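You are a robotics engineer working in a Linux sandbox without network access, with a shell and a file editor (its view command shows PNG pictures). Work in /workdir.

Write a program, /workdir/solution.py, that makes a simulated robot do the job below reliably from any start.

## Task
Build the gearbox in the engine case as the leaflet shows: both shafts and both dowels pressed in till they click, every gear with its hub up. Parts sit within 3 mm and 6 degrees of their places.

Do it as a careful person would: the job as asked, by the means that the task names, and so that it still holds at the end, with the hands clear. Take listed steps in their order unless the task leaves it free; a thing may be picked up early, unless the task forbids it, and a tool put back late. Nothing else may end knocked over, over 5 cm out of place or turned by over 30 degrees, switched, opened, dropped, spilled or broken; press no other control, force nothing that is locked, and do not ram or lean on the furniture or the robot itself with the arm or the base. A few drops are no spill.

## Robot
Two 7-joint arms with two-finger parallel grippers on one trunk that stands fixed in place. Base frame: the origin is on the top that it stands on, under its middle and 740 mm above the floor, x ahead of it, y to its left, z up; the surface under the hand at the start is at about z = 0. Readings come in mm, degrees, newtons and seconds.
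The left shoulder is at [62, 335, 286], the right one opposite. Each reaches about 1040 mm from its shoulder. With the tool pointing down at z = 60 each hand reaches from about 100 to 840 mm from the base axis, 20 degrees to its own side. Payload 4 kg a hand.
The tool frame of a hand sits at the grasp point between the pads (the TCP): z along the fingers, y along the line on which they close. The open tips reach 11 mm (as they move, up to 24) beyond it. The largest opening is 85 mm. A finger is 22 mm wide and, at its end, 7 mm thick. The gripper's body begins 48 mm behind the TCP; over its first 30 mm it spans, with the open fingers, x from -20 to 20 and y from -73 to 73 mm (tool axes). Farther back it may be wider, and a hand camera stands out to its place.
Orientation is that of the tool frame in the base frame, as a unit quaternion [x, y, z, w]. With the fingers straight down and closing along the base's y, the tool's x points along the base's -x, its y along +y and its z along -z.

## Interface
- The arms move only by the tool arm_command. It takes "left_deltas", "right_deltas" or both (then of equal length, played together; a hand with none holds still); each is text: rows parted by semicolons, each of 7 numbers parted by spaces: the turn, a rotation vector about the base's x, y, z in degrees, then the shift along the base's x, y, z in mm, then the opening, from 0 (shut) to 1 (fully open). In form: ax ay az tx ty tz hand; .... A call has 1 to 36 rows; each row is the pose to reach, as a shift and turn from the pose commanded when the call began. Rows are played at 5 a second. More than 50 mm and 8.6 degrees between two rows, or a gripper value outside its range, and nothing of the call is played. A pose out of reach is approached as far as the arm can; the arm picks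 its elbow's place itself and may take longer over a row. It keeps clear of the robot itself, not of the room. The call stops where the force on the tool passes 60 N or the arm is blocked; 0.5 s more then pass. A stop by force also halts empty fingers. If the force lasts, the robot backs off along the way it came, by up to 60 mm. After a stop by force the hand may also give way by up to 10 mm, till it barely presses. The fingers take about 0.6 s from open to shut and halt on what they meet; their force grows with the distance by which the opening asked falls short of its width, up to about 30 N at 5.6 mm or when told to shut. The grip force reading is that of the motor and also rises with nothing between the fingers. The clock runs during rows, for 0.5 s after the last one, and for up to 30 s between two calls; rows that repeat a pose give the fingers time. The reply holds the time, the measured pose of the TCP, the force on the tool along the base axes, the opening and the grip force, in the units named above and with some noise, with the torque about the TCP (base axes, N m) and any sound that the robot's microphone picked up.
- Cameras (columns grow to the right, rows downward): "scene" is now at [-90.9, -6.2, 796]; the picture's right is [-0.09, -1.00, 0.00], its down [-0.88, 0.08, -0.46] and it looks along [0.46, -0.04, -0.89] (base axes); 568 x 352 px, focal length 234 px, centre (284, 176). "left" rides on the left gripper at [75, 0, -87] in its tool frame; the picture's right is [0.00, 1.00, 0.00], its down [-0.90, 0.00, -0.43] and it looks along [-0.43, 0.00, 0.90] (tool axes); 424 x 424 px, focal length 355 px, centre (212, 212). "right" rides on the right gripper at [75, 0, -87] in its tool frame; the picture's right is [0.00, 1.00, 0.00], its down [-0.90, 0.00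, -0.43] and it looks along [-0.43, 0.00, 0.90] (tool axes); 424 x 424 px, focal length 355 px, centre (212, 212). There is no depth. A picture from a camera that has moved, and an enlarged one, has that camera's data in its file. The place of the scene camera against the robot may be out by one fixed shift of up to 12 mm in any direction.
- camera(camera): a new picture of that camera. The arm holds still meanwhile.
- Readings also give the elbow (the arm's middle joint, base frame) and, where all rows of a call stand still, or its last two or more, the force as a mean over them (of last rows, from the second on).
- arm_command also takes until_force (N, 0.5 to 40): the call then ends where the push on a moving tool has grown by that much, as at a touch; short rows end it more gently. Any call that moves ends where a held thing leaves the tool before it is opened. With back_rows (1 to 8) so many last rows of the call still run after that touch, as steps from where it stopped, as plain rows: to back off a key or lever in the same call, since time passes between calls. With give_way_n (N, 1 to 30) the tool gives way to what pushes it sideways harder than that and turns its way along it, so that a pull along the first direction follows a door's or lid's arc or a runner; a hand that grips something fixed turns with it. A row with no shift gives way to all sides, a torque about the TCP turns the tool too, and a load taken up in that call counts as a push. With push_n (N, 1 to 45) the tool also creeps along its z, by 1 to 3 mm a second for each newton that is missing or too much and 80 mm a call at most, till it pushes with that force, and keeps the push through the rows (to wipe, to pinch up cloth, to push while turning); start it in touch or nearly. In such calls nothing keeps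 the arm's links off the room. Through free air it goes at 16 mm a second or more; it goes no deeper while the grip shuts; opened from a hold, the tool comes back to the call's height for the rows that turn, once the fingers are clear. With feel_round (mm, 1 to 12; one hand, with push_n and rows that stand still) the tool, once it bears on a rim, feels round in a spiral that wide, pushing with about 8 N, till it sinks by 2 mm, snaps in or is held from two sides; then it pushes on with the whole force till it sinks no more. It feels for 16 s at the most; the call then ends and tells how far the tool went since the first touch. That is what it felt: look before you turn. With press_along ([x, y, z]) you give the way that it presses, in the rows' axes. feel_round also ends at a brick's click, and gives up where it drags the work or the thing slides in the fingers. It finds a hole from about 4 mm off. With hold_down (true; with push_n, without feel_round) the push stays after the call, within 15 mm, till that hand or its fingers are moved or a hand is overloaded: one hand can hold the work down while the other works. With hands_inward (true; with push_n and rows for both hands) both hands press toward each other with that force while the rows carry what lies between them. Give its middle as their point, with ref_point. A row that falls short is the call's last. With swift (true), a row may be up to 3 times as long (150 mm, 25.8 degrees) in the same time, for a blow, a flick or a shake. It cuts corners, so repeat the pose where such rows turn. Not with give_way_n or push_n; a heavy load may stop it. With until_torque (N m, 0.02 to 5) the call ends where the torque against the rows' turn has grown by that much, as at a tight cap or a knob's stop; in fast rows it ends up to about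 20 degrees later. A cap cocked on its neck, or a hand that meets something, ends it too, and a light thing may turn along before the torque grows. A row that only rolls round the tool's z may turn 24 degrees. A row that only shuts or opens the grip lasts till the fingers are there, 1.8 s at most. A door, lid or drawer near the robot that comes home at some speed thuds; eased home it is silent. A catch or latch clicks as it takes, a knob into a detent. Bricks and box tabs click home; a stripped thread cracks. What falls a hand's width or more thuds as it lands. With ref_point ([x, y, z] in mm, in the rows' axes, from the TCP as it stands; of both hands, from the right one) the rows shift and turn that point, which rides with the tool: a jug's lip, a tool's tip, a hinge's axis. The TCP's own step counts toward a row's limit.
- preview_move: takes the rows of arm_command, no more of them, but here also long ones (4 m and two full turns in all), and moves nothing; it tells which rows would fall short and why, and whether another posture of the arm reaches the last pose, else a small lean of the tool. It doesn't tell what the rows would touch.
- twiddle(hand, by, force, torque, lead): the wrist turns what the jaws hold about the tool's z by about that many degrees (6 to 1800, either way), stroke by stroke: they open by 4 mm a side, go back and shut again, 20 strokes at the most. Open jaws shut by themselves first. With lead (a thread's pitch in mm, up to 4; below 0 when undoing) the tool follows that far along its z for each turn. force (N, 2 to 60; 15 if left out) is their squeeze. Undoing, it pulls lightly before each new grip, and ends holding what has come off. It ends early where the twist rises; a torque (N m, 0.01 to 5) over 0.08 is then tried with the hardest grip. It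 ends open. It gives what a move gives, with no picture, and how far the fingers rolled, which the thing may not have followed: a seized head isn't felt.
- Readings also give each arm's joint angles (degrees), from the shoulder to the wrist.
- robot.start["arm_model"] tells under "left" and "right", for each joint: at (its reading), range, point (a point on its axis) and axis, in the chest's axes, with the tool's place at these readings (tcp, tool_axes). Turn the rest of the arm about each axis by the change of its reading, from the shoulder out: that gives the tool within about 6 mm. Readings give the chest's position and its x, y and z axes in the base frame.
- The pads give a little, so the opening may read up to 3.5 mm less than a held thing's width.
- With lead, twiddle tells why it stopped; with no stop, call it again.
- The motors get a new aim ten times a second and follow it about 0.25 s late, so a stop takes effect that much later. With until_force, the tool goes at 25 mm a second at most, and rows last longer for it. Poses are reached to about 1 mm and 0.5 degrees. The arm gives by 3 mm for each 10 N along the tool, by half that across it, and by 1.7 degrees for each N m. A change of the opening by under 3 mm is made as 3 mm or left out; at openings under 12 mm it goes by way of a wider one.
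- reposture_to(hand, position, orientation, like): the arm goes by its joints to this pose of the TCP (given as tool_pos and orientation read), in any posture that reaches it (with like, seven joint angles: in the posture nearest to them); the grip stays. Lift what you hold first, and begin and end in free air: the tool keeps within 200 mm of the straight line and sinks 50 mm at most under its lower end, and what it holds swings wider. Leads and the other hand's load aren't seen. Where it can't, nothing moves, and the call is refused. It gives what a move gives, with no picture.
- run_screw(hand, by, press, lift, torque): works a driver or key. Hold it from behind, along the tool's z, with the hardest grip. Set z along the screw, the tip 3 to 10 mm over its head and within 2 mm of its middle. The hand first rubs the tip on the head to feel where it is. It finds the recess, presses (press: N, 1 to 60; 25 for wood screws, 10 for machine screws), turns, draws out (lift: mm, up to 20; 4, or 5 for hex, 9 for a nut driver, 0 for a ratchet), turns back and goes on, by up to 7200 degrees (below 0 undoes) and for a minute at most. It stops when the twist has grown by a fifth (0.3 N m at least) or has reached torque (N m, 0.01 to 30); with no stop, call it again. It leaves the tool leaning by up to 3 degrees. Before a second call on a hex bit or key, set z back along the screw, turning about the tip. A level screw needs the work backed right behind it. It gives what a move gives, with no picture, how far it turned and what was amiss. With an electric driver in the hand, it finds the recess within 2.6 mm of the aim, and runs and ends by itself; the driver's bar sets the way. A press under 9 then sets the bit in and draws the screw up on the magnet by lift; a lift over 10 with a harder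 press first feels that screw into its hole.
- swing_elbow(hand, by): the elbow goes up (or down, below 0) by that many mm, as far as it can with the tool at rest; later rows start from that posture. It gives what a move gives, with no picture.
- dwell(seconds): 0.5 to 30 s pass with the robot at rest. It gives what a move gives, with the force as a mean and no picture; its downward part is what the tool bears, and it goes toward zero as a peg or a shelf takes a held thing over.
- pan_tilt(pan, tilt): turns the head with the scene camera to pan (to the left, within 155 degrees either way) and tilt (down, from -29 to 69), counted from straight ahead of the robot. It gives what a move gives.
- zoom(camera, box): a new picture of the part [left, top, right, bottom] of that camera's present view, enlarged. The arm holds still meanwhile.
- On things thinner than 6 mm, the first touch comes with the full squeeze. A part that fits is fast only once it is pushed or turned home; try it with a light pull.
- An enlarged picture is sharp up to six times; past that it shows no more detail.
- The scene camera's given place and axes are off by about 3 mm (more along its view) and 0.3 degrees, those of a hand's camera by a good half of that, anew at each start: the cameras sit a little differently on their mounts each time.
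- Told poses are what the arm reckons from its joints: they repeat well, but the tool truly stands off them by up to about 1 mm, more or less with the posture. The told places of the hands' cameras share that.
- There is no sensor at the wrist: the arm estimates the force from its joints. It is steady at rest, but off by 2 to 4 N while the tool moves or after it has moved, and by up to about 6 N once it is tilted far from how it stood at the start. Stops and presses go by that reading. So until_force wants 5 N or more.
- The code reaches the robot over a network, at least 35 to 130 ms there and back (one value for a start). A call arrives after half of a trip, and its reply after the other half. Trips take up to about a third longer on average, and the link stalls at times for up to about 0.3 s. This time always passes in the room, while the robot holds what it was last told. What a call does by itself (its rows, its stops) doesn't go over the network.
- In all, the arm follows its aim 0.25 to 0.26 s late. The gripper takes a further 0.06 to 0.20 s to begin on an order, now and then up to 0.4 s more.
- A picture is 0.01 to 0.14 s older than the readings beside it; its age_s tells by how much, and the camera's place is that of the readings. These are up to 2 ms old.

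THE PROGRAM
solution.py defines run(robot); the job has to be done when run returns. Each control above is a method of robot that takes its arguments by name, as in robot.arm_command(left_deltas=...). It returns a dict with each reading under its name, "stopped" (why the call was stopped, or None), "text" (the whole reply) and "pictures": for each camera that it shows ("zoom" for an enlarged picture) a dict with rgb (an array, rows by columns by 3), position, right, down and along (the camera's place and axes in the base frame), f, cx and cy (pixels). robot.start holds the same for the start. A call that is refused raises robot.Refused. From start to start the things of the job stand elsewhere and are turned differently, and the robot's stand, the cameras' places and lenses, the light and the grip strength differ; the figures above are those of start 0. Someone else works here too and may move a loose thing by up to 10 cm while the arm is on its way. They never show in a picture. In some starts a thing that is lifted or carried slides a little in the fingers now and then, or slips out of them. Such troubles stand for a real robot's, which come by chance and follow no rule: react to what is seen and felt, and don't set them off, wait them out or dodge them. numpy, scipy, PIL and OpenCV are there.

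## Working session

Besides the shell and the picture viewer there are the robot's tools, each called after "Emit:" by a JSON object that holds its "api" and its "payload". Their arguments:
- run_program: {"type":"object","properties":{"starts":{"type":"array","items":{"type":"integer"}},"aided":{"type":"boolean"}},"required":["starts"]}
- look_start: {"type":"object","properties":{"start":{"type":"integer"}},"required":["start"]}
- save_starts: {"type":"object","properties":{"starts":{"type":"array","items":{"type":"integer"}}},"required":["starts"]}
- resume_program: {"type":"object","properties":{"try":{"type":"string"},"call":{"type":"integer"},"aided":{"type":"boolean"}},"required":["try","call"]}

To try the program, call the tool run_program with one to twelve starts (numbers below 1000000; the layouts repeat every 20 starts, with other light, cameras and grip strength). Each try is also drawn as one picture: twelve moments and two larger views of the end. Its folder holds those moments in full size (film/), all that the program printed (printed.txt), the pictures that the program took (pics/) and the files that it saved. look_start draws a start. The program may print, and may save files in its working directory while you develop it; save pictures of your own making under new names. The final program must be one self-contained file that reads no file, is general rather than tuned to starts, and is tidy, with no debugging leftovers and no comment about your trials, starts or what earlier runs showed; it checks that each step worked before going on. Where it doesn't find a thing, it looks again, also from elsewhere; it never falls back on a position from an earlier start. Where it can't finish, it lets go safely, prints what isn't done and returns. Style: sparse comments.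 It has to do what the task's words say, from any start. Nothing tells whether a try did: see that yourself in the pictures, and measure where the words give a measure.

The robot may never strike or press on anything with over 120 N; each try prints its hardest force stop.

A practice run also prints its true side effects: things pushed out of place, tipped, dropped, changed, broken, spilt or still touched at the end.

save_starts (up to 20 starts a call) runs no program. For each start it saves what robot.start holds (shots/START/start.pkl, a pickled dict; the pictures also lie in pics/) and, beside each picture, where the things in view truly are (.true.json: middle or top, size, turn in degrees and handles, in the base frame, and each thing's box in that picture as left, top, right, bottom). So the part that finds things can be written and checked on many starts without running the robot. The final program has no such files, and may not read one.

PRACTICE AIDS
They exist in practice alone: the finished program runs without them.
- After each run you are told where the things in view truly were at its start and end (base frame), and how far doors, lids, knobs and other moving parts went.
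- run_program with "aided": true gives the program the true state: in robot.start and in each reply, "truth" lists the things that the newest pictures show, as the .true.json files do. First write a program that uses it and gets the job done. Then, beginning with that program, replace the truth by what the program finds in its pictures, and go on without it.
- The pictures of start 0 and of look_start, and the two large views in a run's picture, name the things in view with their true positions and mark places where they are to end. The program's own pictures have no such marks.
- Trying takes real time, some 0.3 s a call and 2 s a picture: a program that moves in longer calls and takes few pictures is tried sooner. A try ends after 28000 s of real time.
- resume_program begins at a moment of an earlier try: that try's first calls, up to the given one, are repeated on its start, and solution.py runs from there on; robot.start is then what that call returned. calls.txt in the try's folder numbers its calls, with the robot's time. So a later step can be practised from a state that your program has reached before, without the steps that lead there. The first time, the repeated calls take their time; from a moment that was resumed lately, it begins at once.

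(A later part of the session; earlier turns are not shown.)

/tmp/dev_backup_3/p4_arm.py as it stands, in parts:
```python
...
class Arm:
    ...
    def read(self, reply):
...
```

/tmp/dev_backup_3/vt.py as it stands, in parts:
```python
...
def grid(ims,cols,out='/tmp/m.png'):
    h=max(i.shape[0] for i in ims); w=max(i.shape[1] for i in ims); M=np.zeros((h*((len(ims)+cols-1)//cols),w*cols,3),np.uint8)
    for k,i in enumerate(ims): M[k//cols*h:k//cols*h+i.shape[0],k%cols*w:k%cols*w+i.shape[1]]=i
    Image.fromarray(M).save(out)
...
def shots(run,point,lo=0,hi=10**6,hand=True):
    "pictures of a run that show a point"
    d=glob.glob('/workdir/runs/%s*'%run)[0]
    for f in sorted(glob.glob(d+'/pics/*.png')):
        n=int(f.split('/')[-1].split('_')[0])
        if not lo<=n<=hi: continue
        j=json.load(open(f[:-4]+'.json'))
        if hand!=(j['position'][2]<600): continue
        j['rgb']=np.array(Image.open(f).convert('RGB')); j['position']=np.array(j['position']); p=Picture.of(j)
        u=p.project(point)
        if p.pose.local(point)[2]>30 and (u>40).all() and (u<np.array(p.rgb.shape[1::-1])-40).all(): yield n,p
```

Emit:
{"api": "run_program", "payload": {"starts": [240,241,242,243,244,245,246,247,251,252,254,258]}}

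```text
start 240: the program ran to its end; ended at 796 s after 477 calls; force stops 0; side effects: none; picture: runs/059_start240/film.png
truly, at the start (base frame, mm): largest silver gear middle [201.0, 300.0, 15.0], turned 144.0 degrees; small black gear middle [457.0, -138.0, 20.0], turned -168.0 degrees; large silver gear middle [341.0, 234.0, 20.0], turned -17.0 degrees; middle black gear middle [275.0, -330.0, 20.0], turned -90.0 degrees; small silver gear middle [441.0, 57.0, 20.0], turned 95.0 degrees; large black gear middle [200.0, -289.0, 14.0], turned -86.0 degrees; smallest silver gear middle [233.0, 156.0, 20.0], turned 115.0 degrees; bronze bush middle [297.0, -425.0, 6.0], turned 160.0 degrees; black main shaft middle [440.0, -230.0, 71.0], turned -90.0 degrees; silver countershaft middle [440.0, -290.0, 71.0], turned -90.0 degrees; hollow dowel middle [500.0, 59.0, 5.0], turned 135.0 degrees; hollow dowel middle [420.0, -115.0, 17.0], turned -4.0 degrees; left engine case middle [321.0, -40.0, 27.0], turned -90.0 degrees; gearbox parts board middle [350.0, -40.0, 15.0], turned -90.0 degrees; gearbox leaflet middle [625.0, -40.0, 133.0], turned -90.0 degrees
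truly, at the end (base frame, mm): largest silver gear middle [326.0, -103.0, 44.0], turned 112.0 degrees; small black gear middle [325.0, -62.0, 60.0], turned -175.0 degrees; large silver gear middle [325.0, -103.0, 60.0], turned 14.0 degrees; small silver gear middle [326.0, -103.0, 76.0], turned 51.0 degrees; large black gear middle [326.0, -62.0, 92.0], turned 100.0 degrees; smallest silver gear middle [326.0, -103.0, 92.0], turned 85.0 degrees; black main shaft middle [325.0, -62.0, 75.0], turned -46.0 degrees; hollow dowel middle [368.0, -136.0, 41.0], turned -159.0 degrees; hollow dowel middle [291.0, 47.0, 41.0], turned 27.0 degrees; orange shop t-shirt middle [408.0, 533.0, 44.0], its own corners (two of the hem, then the upper outer ends) [[400.0, 627.0, 3.0], [426.0, 523.0, 2.0], [279.0, 614.0, 12.0], [467.0, 602.0, 1.0]], the middle of its top edge [376.0, 423.0, 5.0], 12% lying open

start 241: the program ran to its end; ended at 576 s after 336 calls; force stops 0; side effects: none; picture: runs/059_start241/film.png
truly, at the start (base frame, mm): largest silver gear middle [223.0, 175.0, 20.0], turned -73.0 degrees; small black gear middle [384.0, -223.0, 20.0], turned -66.0 degrees; large silver gear middle [427.0, 305.0, 20.0], turned 36.0 degrees; middle black gear middle [185.0, -326.0, 8.0], turned -21.0 degrees; small silver gear middle [475.0, 84.0, 20.0], turned -78.0 degrees; large black gear middle [180.0, -84.0, 8.0], turned 13.0 degrees; smallest silver gear middle [269.0, 288.0, 20.0], turned -101.0 degrees; bronze bush middle [245.0, -422.0, 6.0], turned -161.0 degrees; black main shaft middle [440.0, -230.0, 71.0], turned -90.0 degrees; silver countershaft middle [440.0, -290.0, 71.0], turned -90.0 degrees; hollow dowel middle [461.0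, -137.0, 17.0], turned 101.0 degrees; hollow dowel middle [424.0, -31.0, 18.0], turned -73.0 degrees; left engine case middle [321.0, -40.0, 27.0], turned -90.0 degrees; gearbox parts board middle [350.0, -40.0, 15.0], turned -90.0 degrees; gearbox leaflet middle [618.0, -31.0, 133.0], turned -90.0 degrees
truly, at the end (base frame, mm): largest silver gear middle [325.0, -103.0, 44.0], turned -72.0 degrees; large silver gear middle [325.0, -103.0, 60.0], turned -9.0 degrees; small silver gear middle [325.0, -103.0, 76.0], turned -120.0 degrees; large black gear middle [325.0, -62.0, 92.0], turned -64.0 degrees; smallest silver gear middle [326.0, -103.0, 92.0], turned -71.0 degrees; bronze bush middle [325.0, -103.0, 105.0], turned -148.0 degrees; black main shaft middle [325.0, -62.0, 75.0], turned -45.0 degrees; silver countershaft middle [325.0, -103.0, 75.0], turned -57.0 degrees; hollow dowel middle [368.0, -136.0, 41.0], turned 142.0 degrees; hollow dowel middle [291.0, 47.0, 41.0], turned -157.0 degrees; orange shop t-shirt middle [407.0, 533.0, 44.0], its own corners (two of the hem, then the upper outer ends) [[399.0, 627.0, 3.0], [426.0, 523.0, 2.0], [279.0, 614.0, 12.0], [467.0, 602.0, 1.0]], the middle of its top edge [376.0, 423.0, 5.0], 12% lying open

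start 242: the program ran to its end; ended at 603 s after 357 calls; force stops 0; side effects: none; picture: runs/059_start242/film.png
truly, at the start (base frame, mm): largest silver gear middle [237.0, 308.0, 20.0], turned 127.0 degrees; small black gear middle [475.0, 150.0, 20.0], turned 147.0 degrees; large silver gear middle [296.0, 426.0, 15.0], turned -55.0 degrees; middle black gear middle [196.0, -278.0, 8.0], turned -45.0 degrees; small silver gear middle [457.0, 35.0, 20.0], turned 3.0 degrees; large black gear middle [180.0, -62.0, 8.0], turned -147.0 degrees; smallest silver gear middle [197.0, 181.0, 8.0], turned 133.0 degrees; bronze bush middle [476.0, -248.0, 18.0], turned -88.0 degrees; black main shaft middle [440.0, -130.0, 71.0], turned -90.0 degrees; silver countershaft middle [440.0, -190.0, 71.0], turned -90.0 degrees; hollow dowel middle [290.0, 199.0, 17.0], turned 53.0 degrees; hollow dowel middle [411.0, 203.0, 17.0], turned 169.0 degrees; gearbox leaflet middle [616.0, 7.0, 133.0], turned -91.0 degrees; left engine case middle [321.0, 60.0, 27.0], turned -90.0 degrees; gearbox parts board middle [350.0, 60.0, 15.0], turned -90.0 degrees
truly, at the end (base frame, mm): largest silver gear middle [325.0, -3.0, 44.0], turned 57.0 degrees; small black gear middle [325.0, 38.0, 60.0], turned 136.0 degrees; large silver gear middle [325.0, -4.0, 60.0], turned -104.0 degrees; small silver gear middle [325.0, -4.0, 76.0], turned -11.0 degrees; large black gear middle [326.0, 38.0, 92.0], turned 141.0 degrees; smallest silver gear middle [326.0, -3.0, 92.0], turned 58.0 degrees; black main shaft middle [325.0, 38.0, 75.0], turned -74.0 degrees; hollow dowel middle [368.0, -37.0, 41.0], turned 63.0 degrees; hollow dowel middle [291.0, 146.0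, 41.0], turned -25.0 degrees; orange shop t-shirt middle [407.0, 633.0, 44.0], its own corners (two of the hem, then the upper outer ends) [[399.0, 727.0, 3.0], [426.0, 623.0, 2.0], [279.0, 714.0, 12.0], [467.0, 702.0, 1.0]], the middle of its top edge [375.0, 523.0, 5.0], 12% lying open

start 243: the program ran to its end; ended at 564 s after 331 calls; force stops 0; side effects: none; picture: runs/059_start243/film.png
truly, at the start (base frame, mm): largest silver gear middle [127.0, 121.0, 8.0], turned 13.0 degrees; small black gear middle [248.0, -228.0, 20.0], turned -175.0 degrees; large silver gear middle [405.0, 318.0, 17.0], turned 160.0 degrees; middle black gear middle [205.0, -357.0, 20.0], turned -38.0 degrees; small silver gear middle [313.0, 138.0, 20.0], turned -112.0 degrees; large black gear middle [150.0, -121.0, 14.0], turned -84.0 degrees; smallest silver gear middle [149.0, 266.0, 8.0], turned 57.0 degrees; bronze bush middle [271.0, -373.0, 18.0], turned 36.0 degrees; black main shaft middle [390.0, -230.0, 71.0], turned -90.0 degrees; silver countershaft middle [390.0, -290.0, 71.0], turned -90.0 degrees; hollow dowel middle [364.0, 109.0, 17.0], turned -90.0 degrees; hollow dowel middle [429.0, -157.0, 17.0], turned -159.0 degrees; left engine case middle [271.0, -40.0, 27.0], turned -90.0 degrees; gearbox parts board middle [300.0, -40.0, 15.0], turned -90.0 degrees; gearbox leaflet middle [565.0, -91.0, 133.0], turned -90.0 degrees
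truly, at the end (base frame, mm): largest silver gear middle [275.0, -103.0, 44.0], turned -68.0 degrees; large silver gear middle [275.0, -103.0, 60.0], turned 129.0 degrees; small silver gear middle [275.0, -103.0, 76.0], turned -83.0 degrees; large black gear middle [275.0, -62.0, 92.0], turned -10.0 degrees; smallest silver gear middle [275.0, -103.0, 92.0], turned 131.0 degrees; black main shaft middle [275.0, -62.0, 75.0], turned -31.0 degrees; silver countershaft middle [275.0, -103.0, 75.0], turned -59.0 degrees; hollow dowel middle [241.0, 47.0, 41.0], turned 143.0 degrees; hollow dowel middle [317.0, -137.0, 41.0], turned -168.0 degrees; orange shop t-shirt middle [358.0, 533.0, 44.0], its own corners (two of the hem, then the upper outer ends) [[350.0, 627.0, 3.0], [376.0, 523.0, 2.0], [229.0, 614.0, 12.0], [417.0, 602.0, 1.0]], the middle of its top edge [326.0, 423.0, 5.0], 12% lying open

start 244: the program ran to its end; ended at 730 s after 393 calls; force stops 0; side effects: none; picture: runs/059_start244/film.png
truly, at the start (base frame, mm): largest silver gear middle [235.0, 286.0, 20.0], turned -122.0 degrees; small black gear middle [449.0, 34.0, 20.0], turned 32.0 degrees; large silver gear middle [430.0, 296.0, 20.0], turned -16.0 degrees; middle black gear middle [183.0, -326.0, 8.0], turned 73.0 degrees; small silver gear middle [469.0, 101.0, 20.0], turned 113.0 degrees; large black gear middle [199.0, -107.0, 14.0], turned -139.0 degrees; smallest silver gear middle [191.0, 185.0, 8.0], turned -30.0 degrees; bronze bush middle [204.0, -418.0, 6.0], turned 160.0 degrees; black main shaft middle [440.0, -230.0, 71.0], turned -90.0 degrees; silver countershaft middle [440.0, -290.0, 71.0], turned -90.0 degrees; hollow dowel middle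 [310.0, 118.0, 17.0], turned 146.0 degrees; hollow dowel middle [501.0, 177.0, 5.0], turned 177.0 degrees; left engine case middle [321.0, -40.0, 27.0], turned -90.0 degrees; gearbox parts board middle [350.0, -40.0, 15.0], turned -90.0 degrees; gearbox leaflet middle [621.0, 4.0, 133.0], turned -87.0 degrees
truly, at the end (base frame, mm): largest silver gear middle [325.0, -103.0, 44.0], turned -161.0 degrees; small black gear middle [325.0, -62.0, 60.0], turned 3.0 degrees; large silver gear middle [325.0, -103.0, 60.0], turned -76.0 degrees; small silver gear middle [325.0, -103.0, 76.0], turned 67.0 degrees; large black gear middle [326.0, -62.0, 92.0], turned -55.0 degrees; smallest silver gear middle [325.0, -103.0, 92.0], turned -104.0 degrees; bronze bush middle [325.0, -103.0, 105.0], turned 130.0 degrees; black main shaft middle [325.0, -62.0, 75.0], turned -45.0 degrees; silver countershaft middle [325.0, -103.0, 75.0], turned -60.0 degrees; hollow dowel middle [368.0, -136.0, 41.0], turned 28.0 degrees; hollow dowel middle [291.0, 47.0, 41.0], turned -52.0 degrees; orange shop t-shirt middle [407.0, 533.0, 44.0], its own corners (two of the hem, then the upper outer ends) [[399.0, 627.0, 3.0], [426.0, 523.0, 2.0], [279.0, 614.0, 12.0], [467.0, 602.0, 1.0]], the middle of its top edge [376.0, 423.0, 5.0], 12% lying open

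start 245: the program ran to its end; ended at 581 s after 330 calls; force stops 0; side effects: none; picture: runs/059_start245/film.png
truly, at the start (base frame, mm): largest silver gear middle [144.0, 133.0, 14.0], turned -160.0 degrees; small black gear middle [306.0, -141.0, 20.0], turned -180.0 degrees; large silver gear middle [394.0, 325.0, 20.0], turned 13.0 degrees; middle black gear middle [162.0, -321.0, 16.0], turned 68.0 degrees; small silver gear middle [390.0, -100.0, 20.0], turned -51.0 degrees; large black gear middle [150.0, -91.0, 14.0], turned 67.0 degrees; smallest silver gear middle [159.0, 214.0, 15.0], turned 48.0 degrees; bronze bush middle [243.0, -380.0, 6.0], turned -27.0 degrees; black main shaft middle [390.0, -180.0, 71.0], turned -90.0 degrees; silver countershaft middle [390.0, -240.0, 71.0], turned -90.0 degrees; hollow dowel middle [373.0, 134.0, 18.0], turned 75.0 degrees; gearbox leaflet middle [558.0, 21.0, 133.0], turned -94.0 degrees; gearbox parts board middle [300.0, 10.0, 15.0], turned -90.0 degrees; left engine case middle [271.0, 10.0, 27.0], turned -90.0 degrees
truly, at the end (base frame, mm): largest silver gear middle [275.0, -53.0, 44.0], turned 177.0 degrees; large silver gear middle [275.0, -53.0, 60.0], turned -31.0 degrees; small silver gear middle [275.0, -53.0, 76.0], turned -49.0 degrees; large black gear middle [275.0, -12.0, 92.0], turned 170.0 degrees; smallest silver gear middle [275.0, -53.0, 92.0], turned -31.0 degrees; bronze bush middle [275.0, -53.0, 105.0], turned -43.0 degrees; black main shaft middle [275.0, -12.0, 75.0], turned -30.0 degrees; silver countershaft middle [275.0, -53.0, 75.0], turned -76.0 degrees; hollow dowel middle [318.0, -86.0, 41.0], turned -24.0 degrees; orange shop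 t-shirt middle [357.0, 583.0, 44.0], its own corners (two of the hem, then the upper outer ends) [[349.0, 677.0, 3.0], [376.0, 573.0, 2.0], [229.0, 664.0, 12.0], [417.0, 652.0, 1.0]], the middle of its top edge [326.0, 473.0, 5.0], 12% lying open

start 246: the program ran to its end; ended at 666 s after 384 calls; force stops 0; side effects: none; picture: runs/059_start246/film.png
truly, at the start (base frame, mm): largest silver gear middle [175.0, 319.0, 20.0], turned 154.0 degrees; small black gear middle [439.0, 88.0, 15.0], turned 49.0 degrees; large silver gear middle [200.0, 437.0, 8.0], turned -54.0 degrees; middle black gear middle [194.0, -245.0, 20.0], turned 138.0 degrees; small silver gear middle [423.0, 176.0, 20.0], turned 103.0 degrees; large black gear middle [121.0, -70.0, 8.0], turned 12.0 degrees; smallest silver gear middle [134.0, 196.0, 8.0], turned 145.0 degrees; bronze bush middle [351.0, -172.0, 18.0], turned 95.0 degrees; black main shaft middle [390.0, -130.0, 71.0], turned -90.0 degrees; silver countershaft middle [390.0, -190.0, 71.0], turned -90.0 degrees; hollow dowel middle [392.0, 229.0, 17.0], turned -38.0 degrees; hollow dowel middle [422.0, -162.0, 17.0], turned 177.0 degrees; gearbox leaflet middle [575.0, 47.0, 133.0], turned -88.0 degrees; gearbox parts board middle [300.0, 60.0, 15.0], turned -90.0 degrees; left engine case middle [271.0, 60.0, 27.0], turned -90.0 degrees; orange shop t-shirt middle [357.0, 633.0, 44.0], its own corners (two of the hem, then the upper outer ends) [[349.0, 727.0, 3.0], [376.0, 623.0, 2.0], [229.0, 714.0, 12.0], [417.0, 702.0, 1.0]], the middle of its top edge [325.0, 523.0, 5.0], 12% lying open
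truly, at the end (base frame, mm): largest silver gear middle [275.0, -3.0, 44.0], turned 136.0 degrees; small black gear middle [275.0, 38.0, 60.0], turned 0.0 degrees; large silver gear middle [275.0, -3.0, 60.0], turned 51.0 degrees; small silver gear middle [275.0, -3.0, 76.0], turned 73.0 degrees; large black gear middle [275.0, 39.0, 92.0], turned 69.0 degrees; smallest silver gear middle [276.0, -3.0, 92.0], turned 85.0 degrees; bronze bush middle [275.0, -3.0, 105.0], turned 141.0 degrees; black main shaft middle [275.0, 38.0, 75.0], turned -46.0 degrees; silver countershaft middle [275.0, -3.0, 75.0], turned -59.0 degrees; hollow dowel middle [241.0, 147.0, 41.0], turned -123.0 degrees; hollow dowel middle [318.0, -36.0, 41.0], turned -120.0 degrees; orange shop t-shirt middle [357.0, 633.0, 44.0], its own corners (two of the hem, then the upper outer ends) [[349.0, 727.0, 3.0], [376.0, 623.0, 2.0], [229.0, 714.0, 12.0], [417.0, 702.0, 1.0]], the middle of its top edge [325.0, 523.0, 5.0], 12% lying open

start 247: the program ran to its end; ended at 546 s after 306 calls; force stops 0; side effects: none; picture: runs/059_start247/film.png
truly, at the start (base frame, mm): largest silver gear middle [133.0, 68.0, 8.0], turned 101.0 degrees; small black gear middle [414.0, -190.0, 20.0], turned -126.0 degrees; large silver gear middle [341.0, 222.0, 20.0], turned 113.0 degrees; middle black gear middle [175.0, -357.0, 20.0], turned 16.0 degrees; small silver gear middle [378.0, 114.0, 20.0], turned -121.0 degrees; large black gear middle [153.0, -131.0, 15.0], turned 56.0 degrees; smallest silver gear middle [202.0, 193.0, 20.0], turned 81.0 degrees; bronze bush middle [378.0, -438.0, 18.0], turned 7.0 degrees; black main shaft middle [390.0, -280.0, 71.0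], turned -90.0 degrees; silver countershaft middle [390.0, -340.0, 71.0], turned -90.0 degrees; hollow dowel middle [427.0, -55.0, 17.0], turned 134.0 degrees; gearbox leaflet middle [561.0, -59.0, 133.0], turned -88.0 degrees; left engine case middle [271.0, -90.0, 27.0], turned -90.0 degrees; gearbox parts board middle [300.0, -90.0, 15.0], turned -90.0 degrees
truly, at the end (base frame, mm): largest silver gear middle [275.0, -153.0, 44.0], turned 40.0 degrees; small black gear middle [275.0, -112.0, 60.0], turned -84.0 degrees; large silver gear middle [275.0, -153.0, 60.0], turned 157.0 degrees; small silver gear middle [275.0, -153.0, 76.0], turned -136.0 degrees; large black gear middle [275.0, -112.0, 92.0], turned 145.0 degrees; smallest silver gear middle [275.0, -153.0, 92.0], turned 80.0 degrees; black main shaft middle [275.0, -112.0, 75.0], turned -60.0 degrees; hollow dowel middle [318.0, -186.0, 41.0], turned 175.0 degrees; hollow dowel middle [241.0, -3.0, 41.0], turned 115.0 degrees; orange shop t-shirt middle [357.0, 483.0, 44.0], its own corners (two of the hem, then the upper outer ends) [[349.0, 577.0, 3.0], [376.0, 473.0, 2.0], [229.0, 564.0, 12.0], [417.0, 552.0, 1.0]], the middle of its top edge [326.0, 373.0, 5.0], 12% lying open

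start 251: the program ran to its end; ended at 597 s after 343 calls; force stops 0; side effects: none; picture: runs/059_start251/film.png
truly, at the start (base frame, mm): largest silver gear middle [153.0, 183.0, 16.0], turned -11.0 degrees; small black gear middle [429.0, -122.0, 20.0], turned 14.0 degrees; large silver gear middle [418.0, 202.0, 20.0], turned -14.0 degrees; middle black gear middle [153.0, -327.0, 14.0], turned -57.0 degrees; small silver gear middle [295.0, 157.0, 20.0], turned -172.0 degrees; large black gear middle [148.0, 12.0, 14.0], turned -152.0 degrees; smallest silver gear middle [192.0, 294.0, 20.0], turned -18.0 degrees; bronze bush middle [439.0, -320.0, 12.0], turned -21.0 degrees; black main shaft middle [390.0, -230.0, 71.0], turned -90.0 degrees; silver countershaft middle [390.0, -290.0, 71.0], turned -90.0 degrees; hollow dowel middle [382.0, -190.0, 17.0], turned -30.0 degrees; gearbox leaflet middle [575.0, -40.0, 133.0], turned -90.0 degrees; left engine case middle [271.0, -40.0, 27.0], turned -90.0 degrees; gearbox parts board middle [300.0, -40.0, 15.0], turned -90.0 degrees
truly, at the end (base frame, mm): largest silver gear middle [275.0, -103.0, 44.0], turned -104.0 degrees; large silver gear middle [275.0, -103.0, 60.0], turned -91.0 degrees; small silver gear middle [275.0, -103.0, 76.0], turned 158.0 degrees; large black gear middle [275.0, -62.0, 92.0], turned 161.0 degrees; smallest silver gear middle [275.0, -103.0, 92.0], turned 12.0 degrees; black main shaft middle [275.0, -62.0, 75.0], turned -61.0 degrees; hollow dowel middle [318.0, -136.0, 41.0], turned -153.0 degrees; orange shop t-shirt middle [357.0, 533.0, 44.0], its own corners (two of the hem, then the upper outer ends) [[349.0, 627.0, 3.0], [376.0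, 523.0, 2.0], [229.0, 614.0, 12.0], [417.0, 602.0, 1.0]], the middle of its top edge [326.0, 423.0, 5.0], 12% lying open

start 252: the program ran to its end; ended at 689 s after 366 calls; force stops 0; side effects: none; picture: runs/059_start252/film.png
truly, at the start (base frame, mm): largest silver gear middle [170.0, 128.0, 8.0], turned -23.0 degrees; small black gear middle [490.0, -194.0, 15.0], turned -40.0 degrees; large silver gear middle [346.0, 331.0, 15.0], turned 118.0 degrees; middle black gear middle [268.0, -300.0, 20.0], turned -122.0 degrees; small silver gear middle [486.0, 175.0, 18.0], turned 176.0 degrees; large black gear middle [177.0, -78.0, 8.0], turned 119.0 degrees; smallest silver gear middle [207.0, 262.0, 15.0], turned -177.0 degrees; bronze bush middle [416.0, -370.0, 18.0], turned 85.0 degrees; black main shaft middle [440.0, -230.0, 71.0], turned -90.0 degrees; silver countershaft middle [440.0, -290.0, 71.0], turned -90.0 degrees; hollow dowel middle [503.0, 22.0, 5.0], turned -165.0 degrees; hollow dowel middle [293.0, -187.0, 17.0], turned -135.0 degrees; left engine case middle [321.0, -40.0, 27.0], turned -90.0 degrees; gearbox parts board middle [350.0, -40.0, 15.0], turned -90.0 degrees; gearbox leaflet middle [628.0, -20.0, 133.0], turned -90.0 degrees
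truly, at the end (base frame, mm): largest silver gear middle [325.0, -103.0, 44.0], turned -40.0 degrees; small black gear middle [325.0, -62.0, 60.0], turned -124.0 degrees; large silver gear middle [326.0, -103.0, 60.0], turned 98.0 degrees; small silver gear middle [326.0, -103.0, 76.0], turned -78.0 degrees; large black gear middle [326.0, -62.0, 92.0], turned 60.0 degrees; smallest silver gear middle [326.0, -103.0, 92.0], turned 123.0 degrees; black main shaft middle [325.0, -62.0, 75.0], turned -76.0 degrees; hollow dowel middle [368.0, -136.0, 41.0], turned -52.0 degrees; orange shop t-shirt middle [407.0, 533.0, 44.0], its own corners (two of the hem, then the upper outer ends) [[399.0, 627.0, 3.0], [426.0, 523.0, 2.0], [279.0, 614.0, 12.0], [467.0, 602.0, 1.0]], the middle of its top edge [376.0, 423.0, 5.0], 12% lying open

start 254: the program ran to its end; ended at 578 s after 337 calls; force stops 0; side effects: none; picture: runs/059_start254/film.png
truly, at the start (base frame, mm): largest silver gear middle [198.0, 143.0, 15.0], turned -63.0 degrees; small black gear middle [479.0, -144.0, 20.0], turned -23.0 degrees; large silver gear middle [308.0, 282.0, 20.0], turned 83.0 degrees; middle black gear middle [176.0, -304.0, 8.0], turned -49.0 degrees; small silver gear middle [456.0, 118.0, 20.0], turned 33.0 degrees; large black gear middle [238.0, -202.0, 20.0], turned -124.0 degrees; smallest silver gear middle [203.0, 254.0, 14.0], turned 128.0 degrees; bronze bush middle [301.0, -431.0, 6.0], turned 45.0 degrees; black main shaft middle [440.0, -230.0, 71.0], turned -90.0 degrees; silver countershaft middle [440.0, -290.0, 71.0], turned -90.0 degrees; hollow dowel middle [498.0, -191.0, 5.0], turned 151.0 degrees; hollow dowel middle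 [439.0, 49.0, 17.0], turned 139.0 degrees; gearbox leaflet middle [630.0, -18.0, 133.0], turned -91.0 degrees; left engine case middle [321.0, -40.0, 27.0], turned -90.0 degrees; gearbox parts board middle [350.0, -40.0, 15.0], turned -90.0 degrees
truly, at the end (base frame, mm): largest silver gear middle [325.0, -103.0, 44.0], turned -109.0 degrees; large silver gear middle [325.0, -103.0, 60.0], turned 20.0 degrees; small silver gear middle [325.0, -103.0, 76.0], turned 33.0 degrees; large black gear middle [326.0, -62.0, 92.0], turned -94.0 degrees; smallest silver gear middle [325.0, -103.0, 92.0], turned 56.0 degrees; black main shaft middle [325.0, -62.0, 75.0], turned -60.0 degrees; hollow dowel middle [368.0, -136.0, 41.0], turned 15.0 degrees; hollow dowel middle [291.0, 47.0, 41.0], turned 151.0 degrees; orange shop t-shirt middle [407.0, 533.0, 44.0], its own corners (two of the hem, then the upper outer ends) [[399.0, 627.0, 3.0], [426.0, 523.0, 2.0], [279.0, 614.0, 12.0], [467.0, 602.0, 1.0]], the middle of its top edge [376.0, 423.0, 5.0], 12% lying open

start 258: the program ran to its end; ended at 545 s after 325 calls; force stops 0; side effects: none; picture: runs/059_start258/film.png
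truly, at the start (base frame, mm): largest silver gear middle [133.0, 94.0, 8.0], turned 89.0 degrees; small black gear middle [336.0, -205.0, 20.0], turned -117.0 degrees; large silver gear middle [294.0, 284.0, 20.0], turned 123.0 degrees; middle black gear middle [213.0, -361.0, 20.0], turned -105.0 degrees; small silver gear middle [389.0, 42.0, 20.0], turned -95.0 degrees; large black gear middle [146.0, -215.0, 8.0], turned -166.0 degrees; smallest silver gear middle [226.0, 195.0, 20.0], turned -138.0 degrees; bronze bush middle [354.0, -417.0, 6.0], turned 80.0 degrees; black main shaft middle [390.0, -230.0, 71.0], turned -90.0 degrees; silver countershaft middle [390.0, -290.0, 71.0], turned -90.0 degrees; hollow dowel middle [438.0, 58.0, 5.0], turned -164.0 degrees; hollow dowel middle [454.0, 161.0, 5.0], turned 63.0 degrees; gearbox leaflet middle [575.0, -40.0, 133.0], turned -90.0 degrees; gearbox parts board middle [300.0, -40.0, 15.0], turned -90.0 degrees; left engine case middle [271.0, -40.0, 27.0], turned -90.0 degrees
truly, at the end (base frame, mm): largest silver gear middle [275.0, -103.0, 44.0], turned 55.0 degrees; large silver gear middle [275.0, -104.0, 60.0], turned 77.0 degrees; small silver gear middle [275.0, -103.0, 76.0], turned -65.0 degrees; large black gear middle [275.0, -62.0, 92.0], turned -76.0 degrees; smallest silver gear middle [275.0, -103.0, 92.0], turned -123.0 degrees; black main shaft middle [275.0, -62.0, 75.0], turned -31.0 degrees; hollow dowel middle [318.0, -137.0, 41.0], turned -171.0 degrees; hollow dowel middle [241.0, 46.0, 41.0], turned 84.0 degrees; orange shop t-shirt middle [357.0, 533.0, 44.0], its own corners (two of the hem, then the upper outer ends) [[349.0, 627.0, 3.0], [376.0, 523.0, 2.0], [229.0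, 614.0, 12.0], [417.0, 602.0, 1.0]], the middle of its top edge [326.0, 423.0, 5.0], 12% lying open
```

```bash
cd /workdir; cat runs/059_*/printed.txt | wc -c; for d in runs/059_*; do echo "${d:14} surveys at: $(grep pan_tilt $d/calls.txt | cut -d' ' -f1 | tr '\n' ' ')"; done; ls runs/059_start240/pics | tail -8; python3 - <<'E'
exec(open('dev/vt.py').read())
ims=[]
for d in sorted(glob.glob('runs/059_*')):
    fs=sorted(glob.glob(d+'/pics/*.png'),key=lambda f:int(f.split('/')[-1].split('_')[0]))
    im=np.array(Image.open(d+'/film.png').convert('RGB'))[600:1000,0:640]
    im=np.array(Image.open(fs[-2]).convert('RGB')); im=(255*(im/255)**.7).astype(np.uint8)
    cv2.putText(im,d[-3:]+' '+fs[-2].split('/')[-1][:3],(5,20),0,.7,(255,255,0),2); ims.append(im)
grid(ims,4)
E
```

```text
0
240 surveys at: 13 98 121 244 269 363 
241 surveys at: 13 
242 surveys at: 13 218 
243 surveys at: 13 
244 surveys at: 13 157 230 
245 surveys at: 13 
246 surveys at: 13 104 
247 surveys at: 13 
251 surveys at: 13 
252 surveys at: 13 
254 surveys at: 13 
258 surveys at: 13 
501_zoom.json
501_zoom.png
504_zoom.json
504_zoom.png
511_zoom.json
511_zoom.png
512_zoom.json
512_zoom.png
```

View /tmp/m.png

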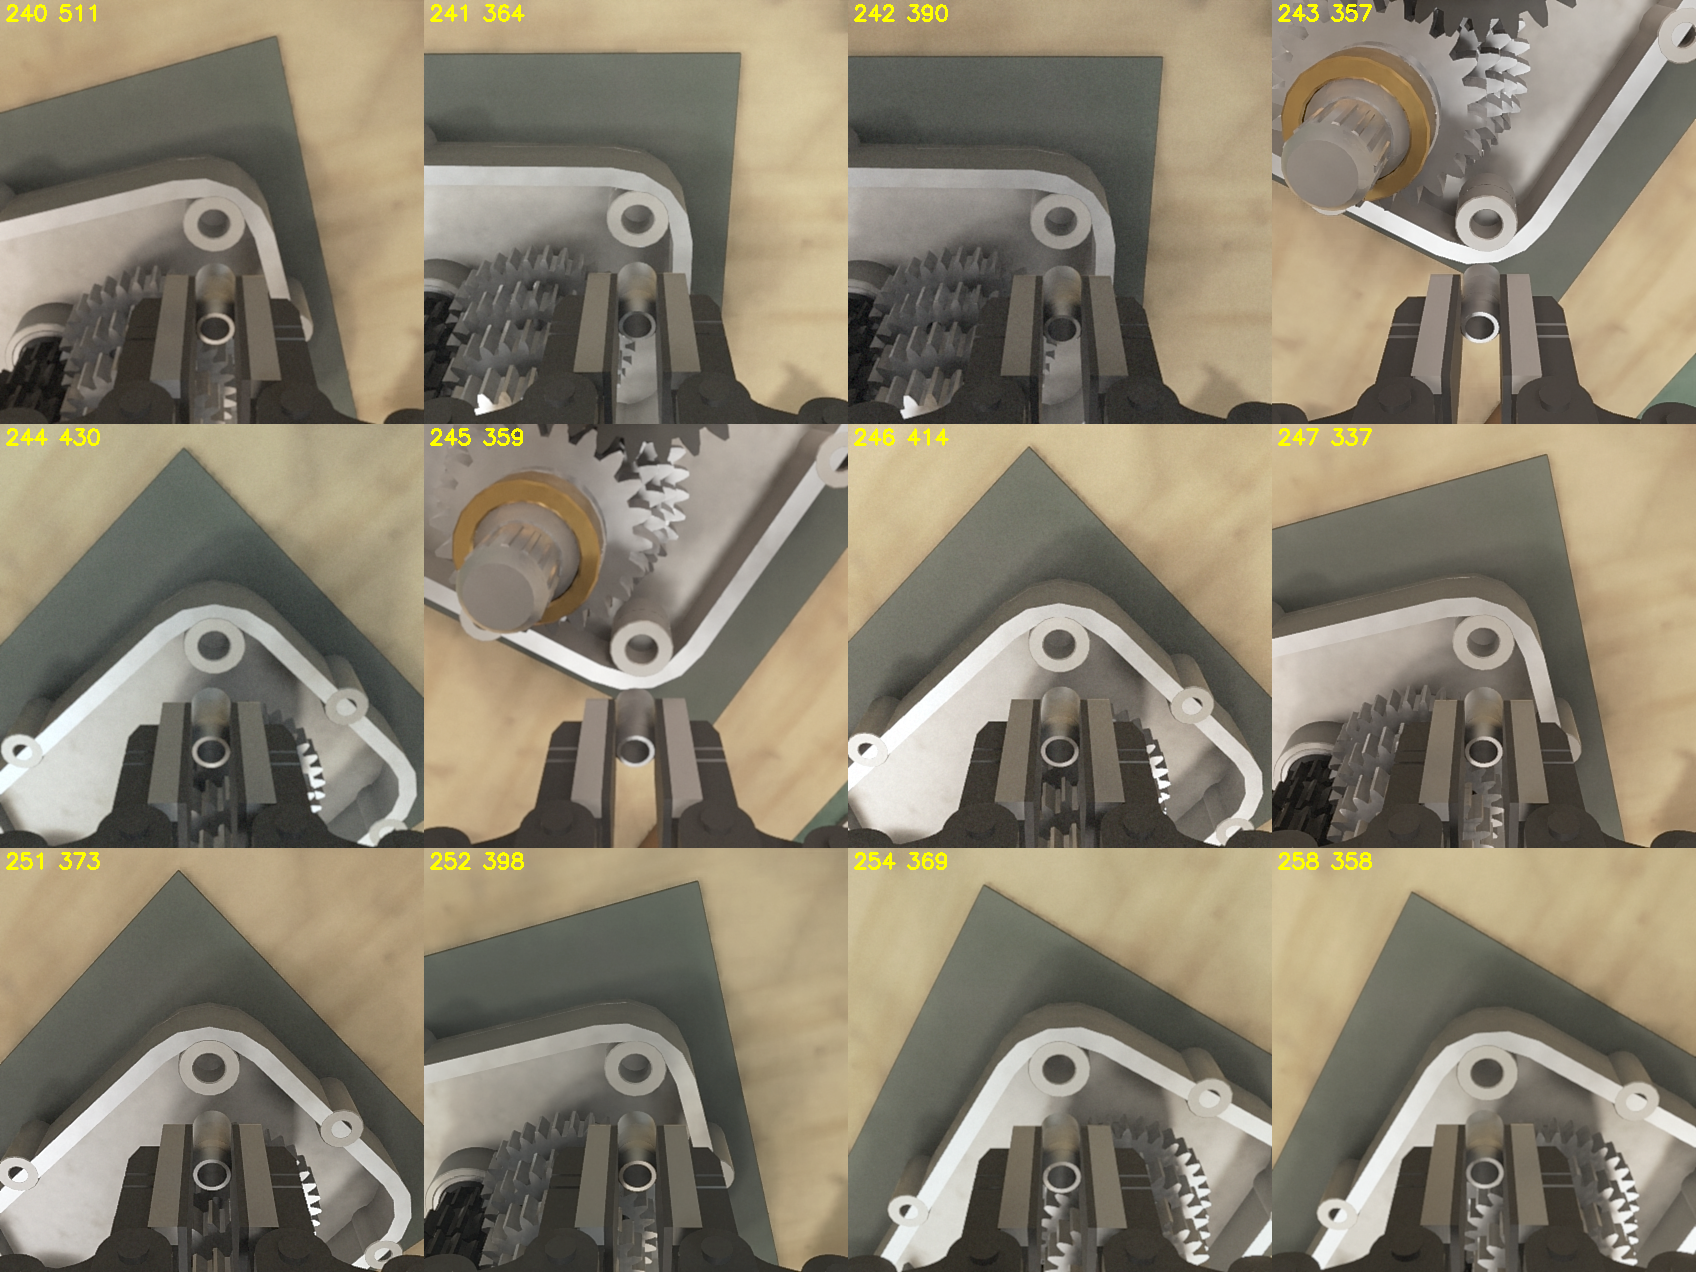

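```bash
cd /workdir; md5sum solution.py /tmp/final_v2.py; ls; cat dev/inspect_end.py; ls -d */ | head -50
```

```text
fafbd73e20d9eb2fab67fe3fd53af6cd  solution.py
fafbd73e20d9eb2fab67fe3fd53af6cd  /tmp/final_v2.py
__pycache__
an.sh
dev
layouts.txt
lg.sh
mk.sh
pics
runs
shots
slips.sh
solution.py
start0


# ======================= end inspection (development only) =======================
def run(robot):
    seen = {}
    def note(reply):
        for t in reply.get('truth', []):
            if any(k in t['name'] for k in ('gear', 'shaft', 'bush', 'dowel')) and 'gearbox' not in t['name']:
                seen[t['name'], round(t['centre'][1] / 60)] = t
        return reply
    robot.pan_tilt(pan=0, tilt=62)
    whole = Picture.of(note(robot.camera(camera='scene'))['pictures']['scene'])
    main = next(np.array(t['centre']) for t in seen.values() if 'main' in t['name'])
    u = whole.project(main * [1, 1, 0] + [0, 20, 40])
    note(robot.zoom(camera='scene', box=[u[0] - 52, u[1] - 32, u[0] + 52, u[1] + 32]))
    print(len(seen), '; '.join('%s %s t%s' % (t['name'][:14], (np.array(t['centre']) - main * [1, 1, 0]).round().astype(int).tolist(), t.get('tilt')) for t in seen.values()))
__pycache__/
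dev/
pics/
runs/
shots/
start0/
```

```bash
cd /workdir; cat lg.sh; cat mk.sh
```

```text
#!/bin/bash
# lg.sh RUNGLOB FROM TO : log lines for calls FROM..TO without the bookkeeping lines
cat /workdir/runs/$1*/log.txt | awk -v a=$2 -v b=$3 '$1+0>=a && $1+0<=b' | grep -v -E "> (travel|plan_release|approach|find_case|check_hold|spot|take|put|park|hover_over|seated|seen_seated)|^ *(File|return|r = f|~|\^|raise|self\.|During|Trace)" | sed -E 's/ +/ /g; s/\(right hand\)|\(left hand\)//; s/until_force/uf/; s/stopped in row/row/' | cut -c1-${4:-200}
#!/bin/bash
# mk.sh [clean | drops 'SETTINGS']: builds solution.py from the parts (with the tracer unless "clean")
cd /workdir; python3 -c "
import glob
open('solution.py','w').write('\n\n\n'.join(open(f).read().strip('\n') for f in sorted(glob.glob('dev/p[1-9]_*.py')))+'\n')"
[ "$1" = clean ] || cat dev/trace.py >> solution.py
[ "$1" = drops ] && { cat dev/drops.py; echo "$2"; } >> solution.py
python3 -m py_compile solution.py
```

```bash
cd /workdir; ls -d runs/059*; for d in runs/059*; do echo $d $(wc -l < $d/calls.txt) $(tail -1 $d/calls.txt | cut -c1-120); done; ls runs/ | tail -30
```

```text
runs/059_start240
runs/059_start241
runs/059_start242
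runs/059_start243
runs/059_start244
runs/059_start245
runs/059_start246
runs/059_start247
runs/059_start251
runs/059_start252
runs/059_start254
runs/059_start258
runs/059_start240 477 477 796.0 s arm_command
runs/059_start241 336 336 576.2 s arm_command
runs/059_start242 357 357 602.9 s arm_command
runs/059_start243 331 331 564.0 s arm_command
runs/059_start244 393 393 730.2 s arm_command
runs/059_start245 330 330 581.0 s arm_command
runs/059_start246 384 384 666.1 s arm_command
runs/059_start247 306 306 546.0 s arm_command
runs/059_start251 343 343 597.2 s arm_command
runs/059_start252 366 366 688.6 s arm_command
runs/059_start254 337 337 577.9 s arm_command
runs/059_start258 325 325 545.3 s arm_command
057_start161
057_start162
057_start163
057_start164
057_start166
057_start167
058_start168
058_start169
058_start170
058_start171
058_start172
058_start173
058_start174
058_start175
058_start176
058_start177
058_start178
058_start179
059_start240
059_start241
059_start242
059_start243
059_start244
059_start245
059_start246
059_start247
059_start251
059_start252
059_start254
059_start258
```

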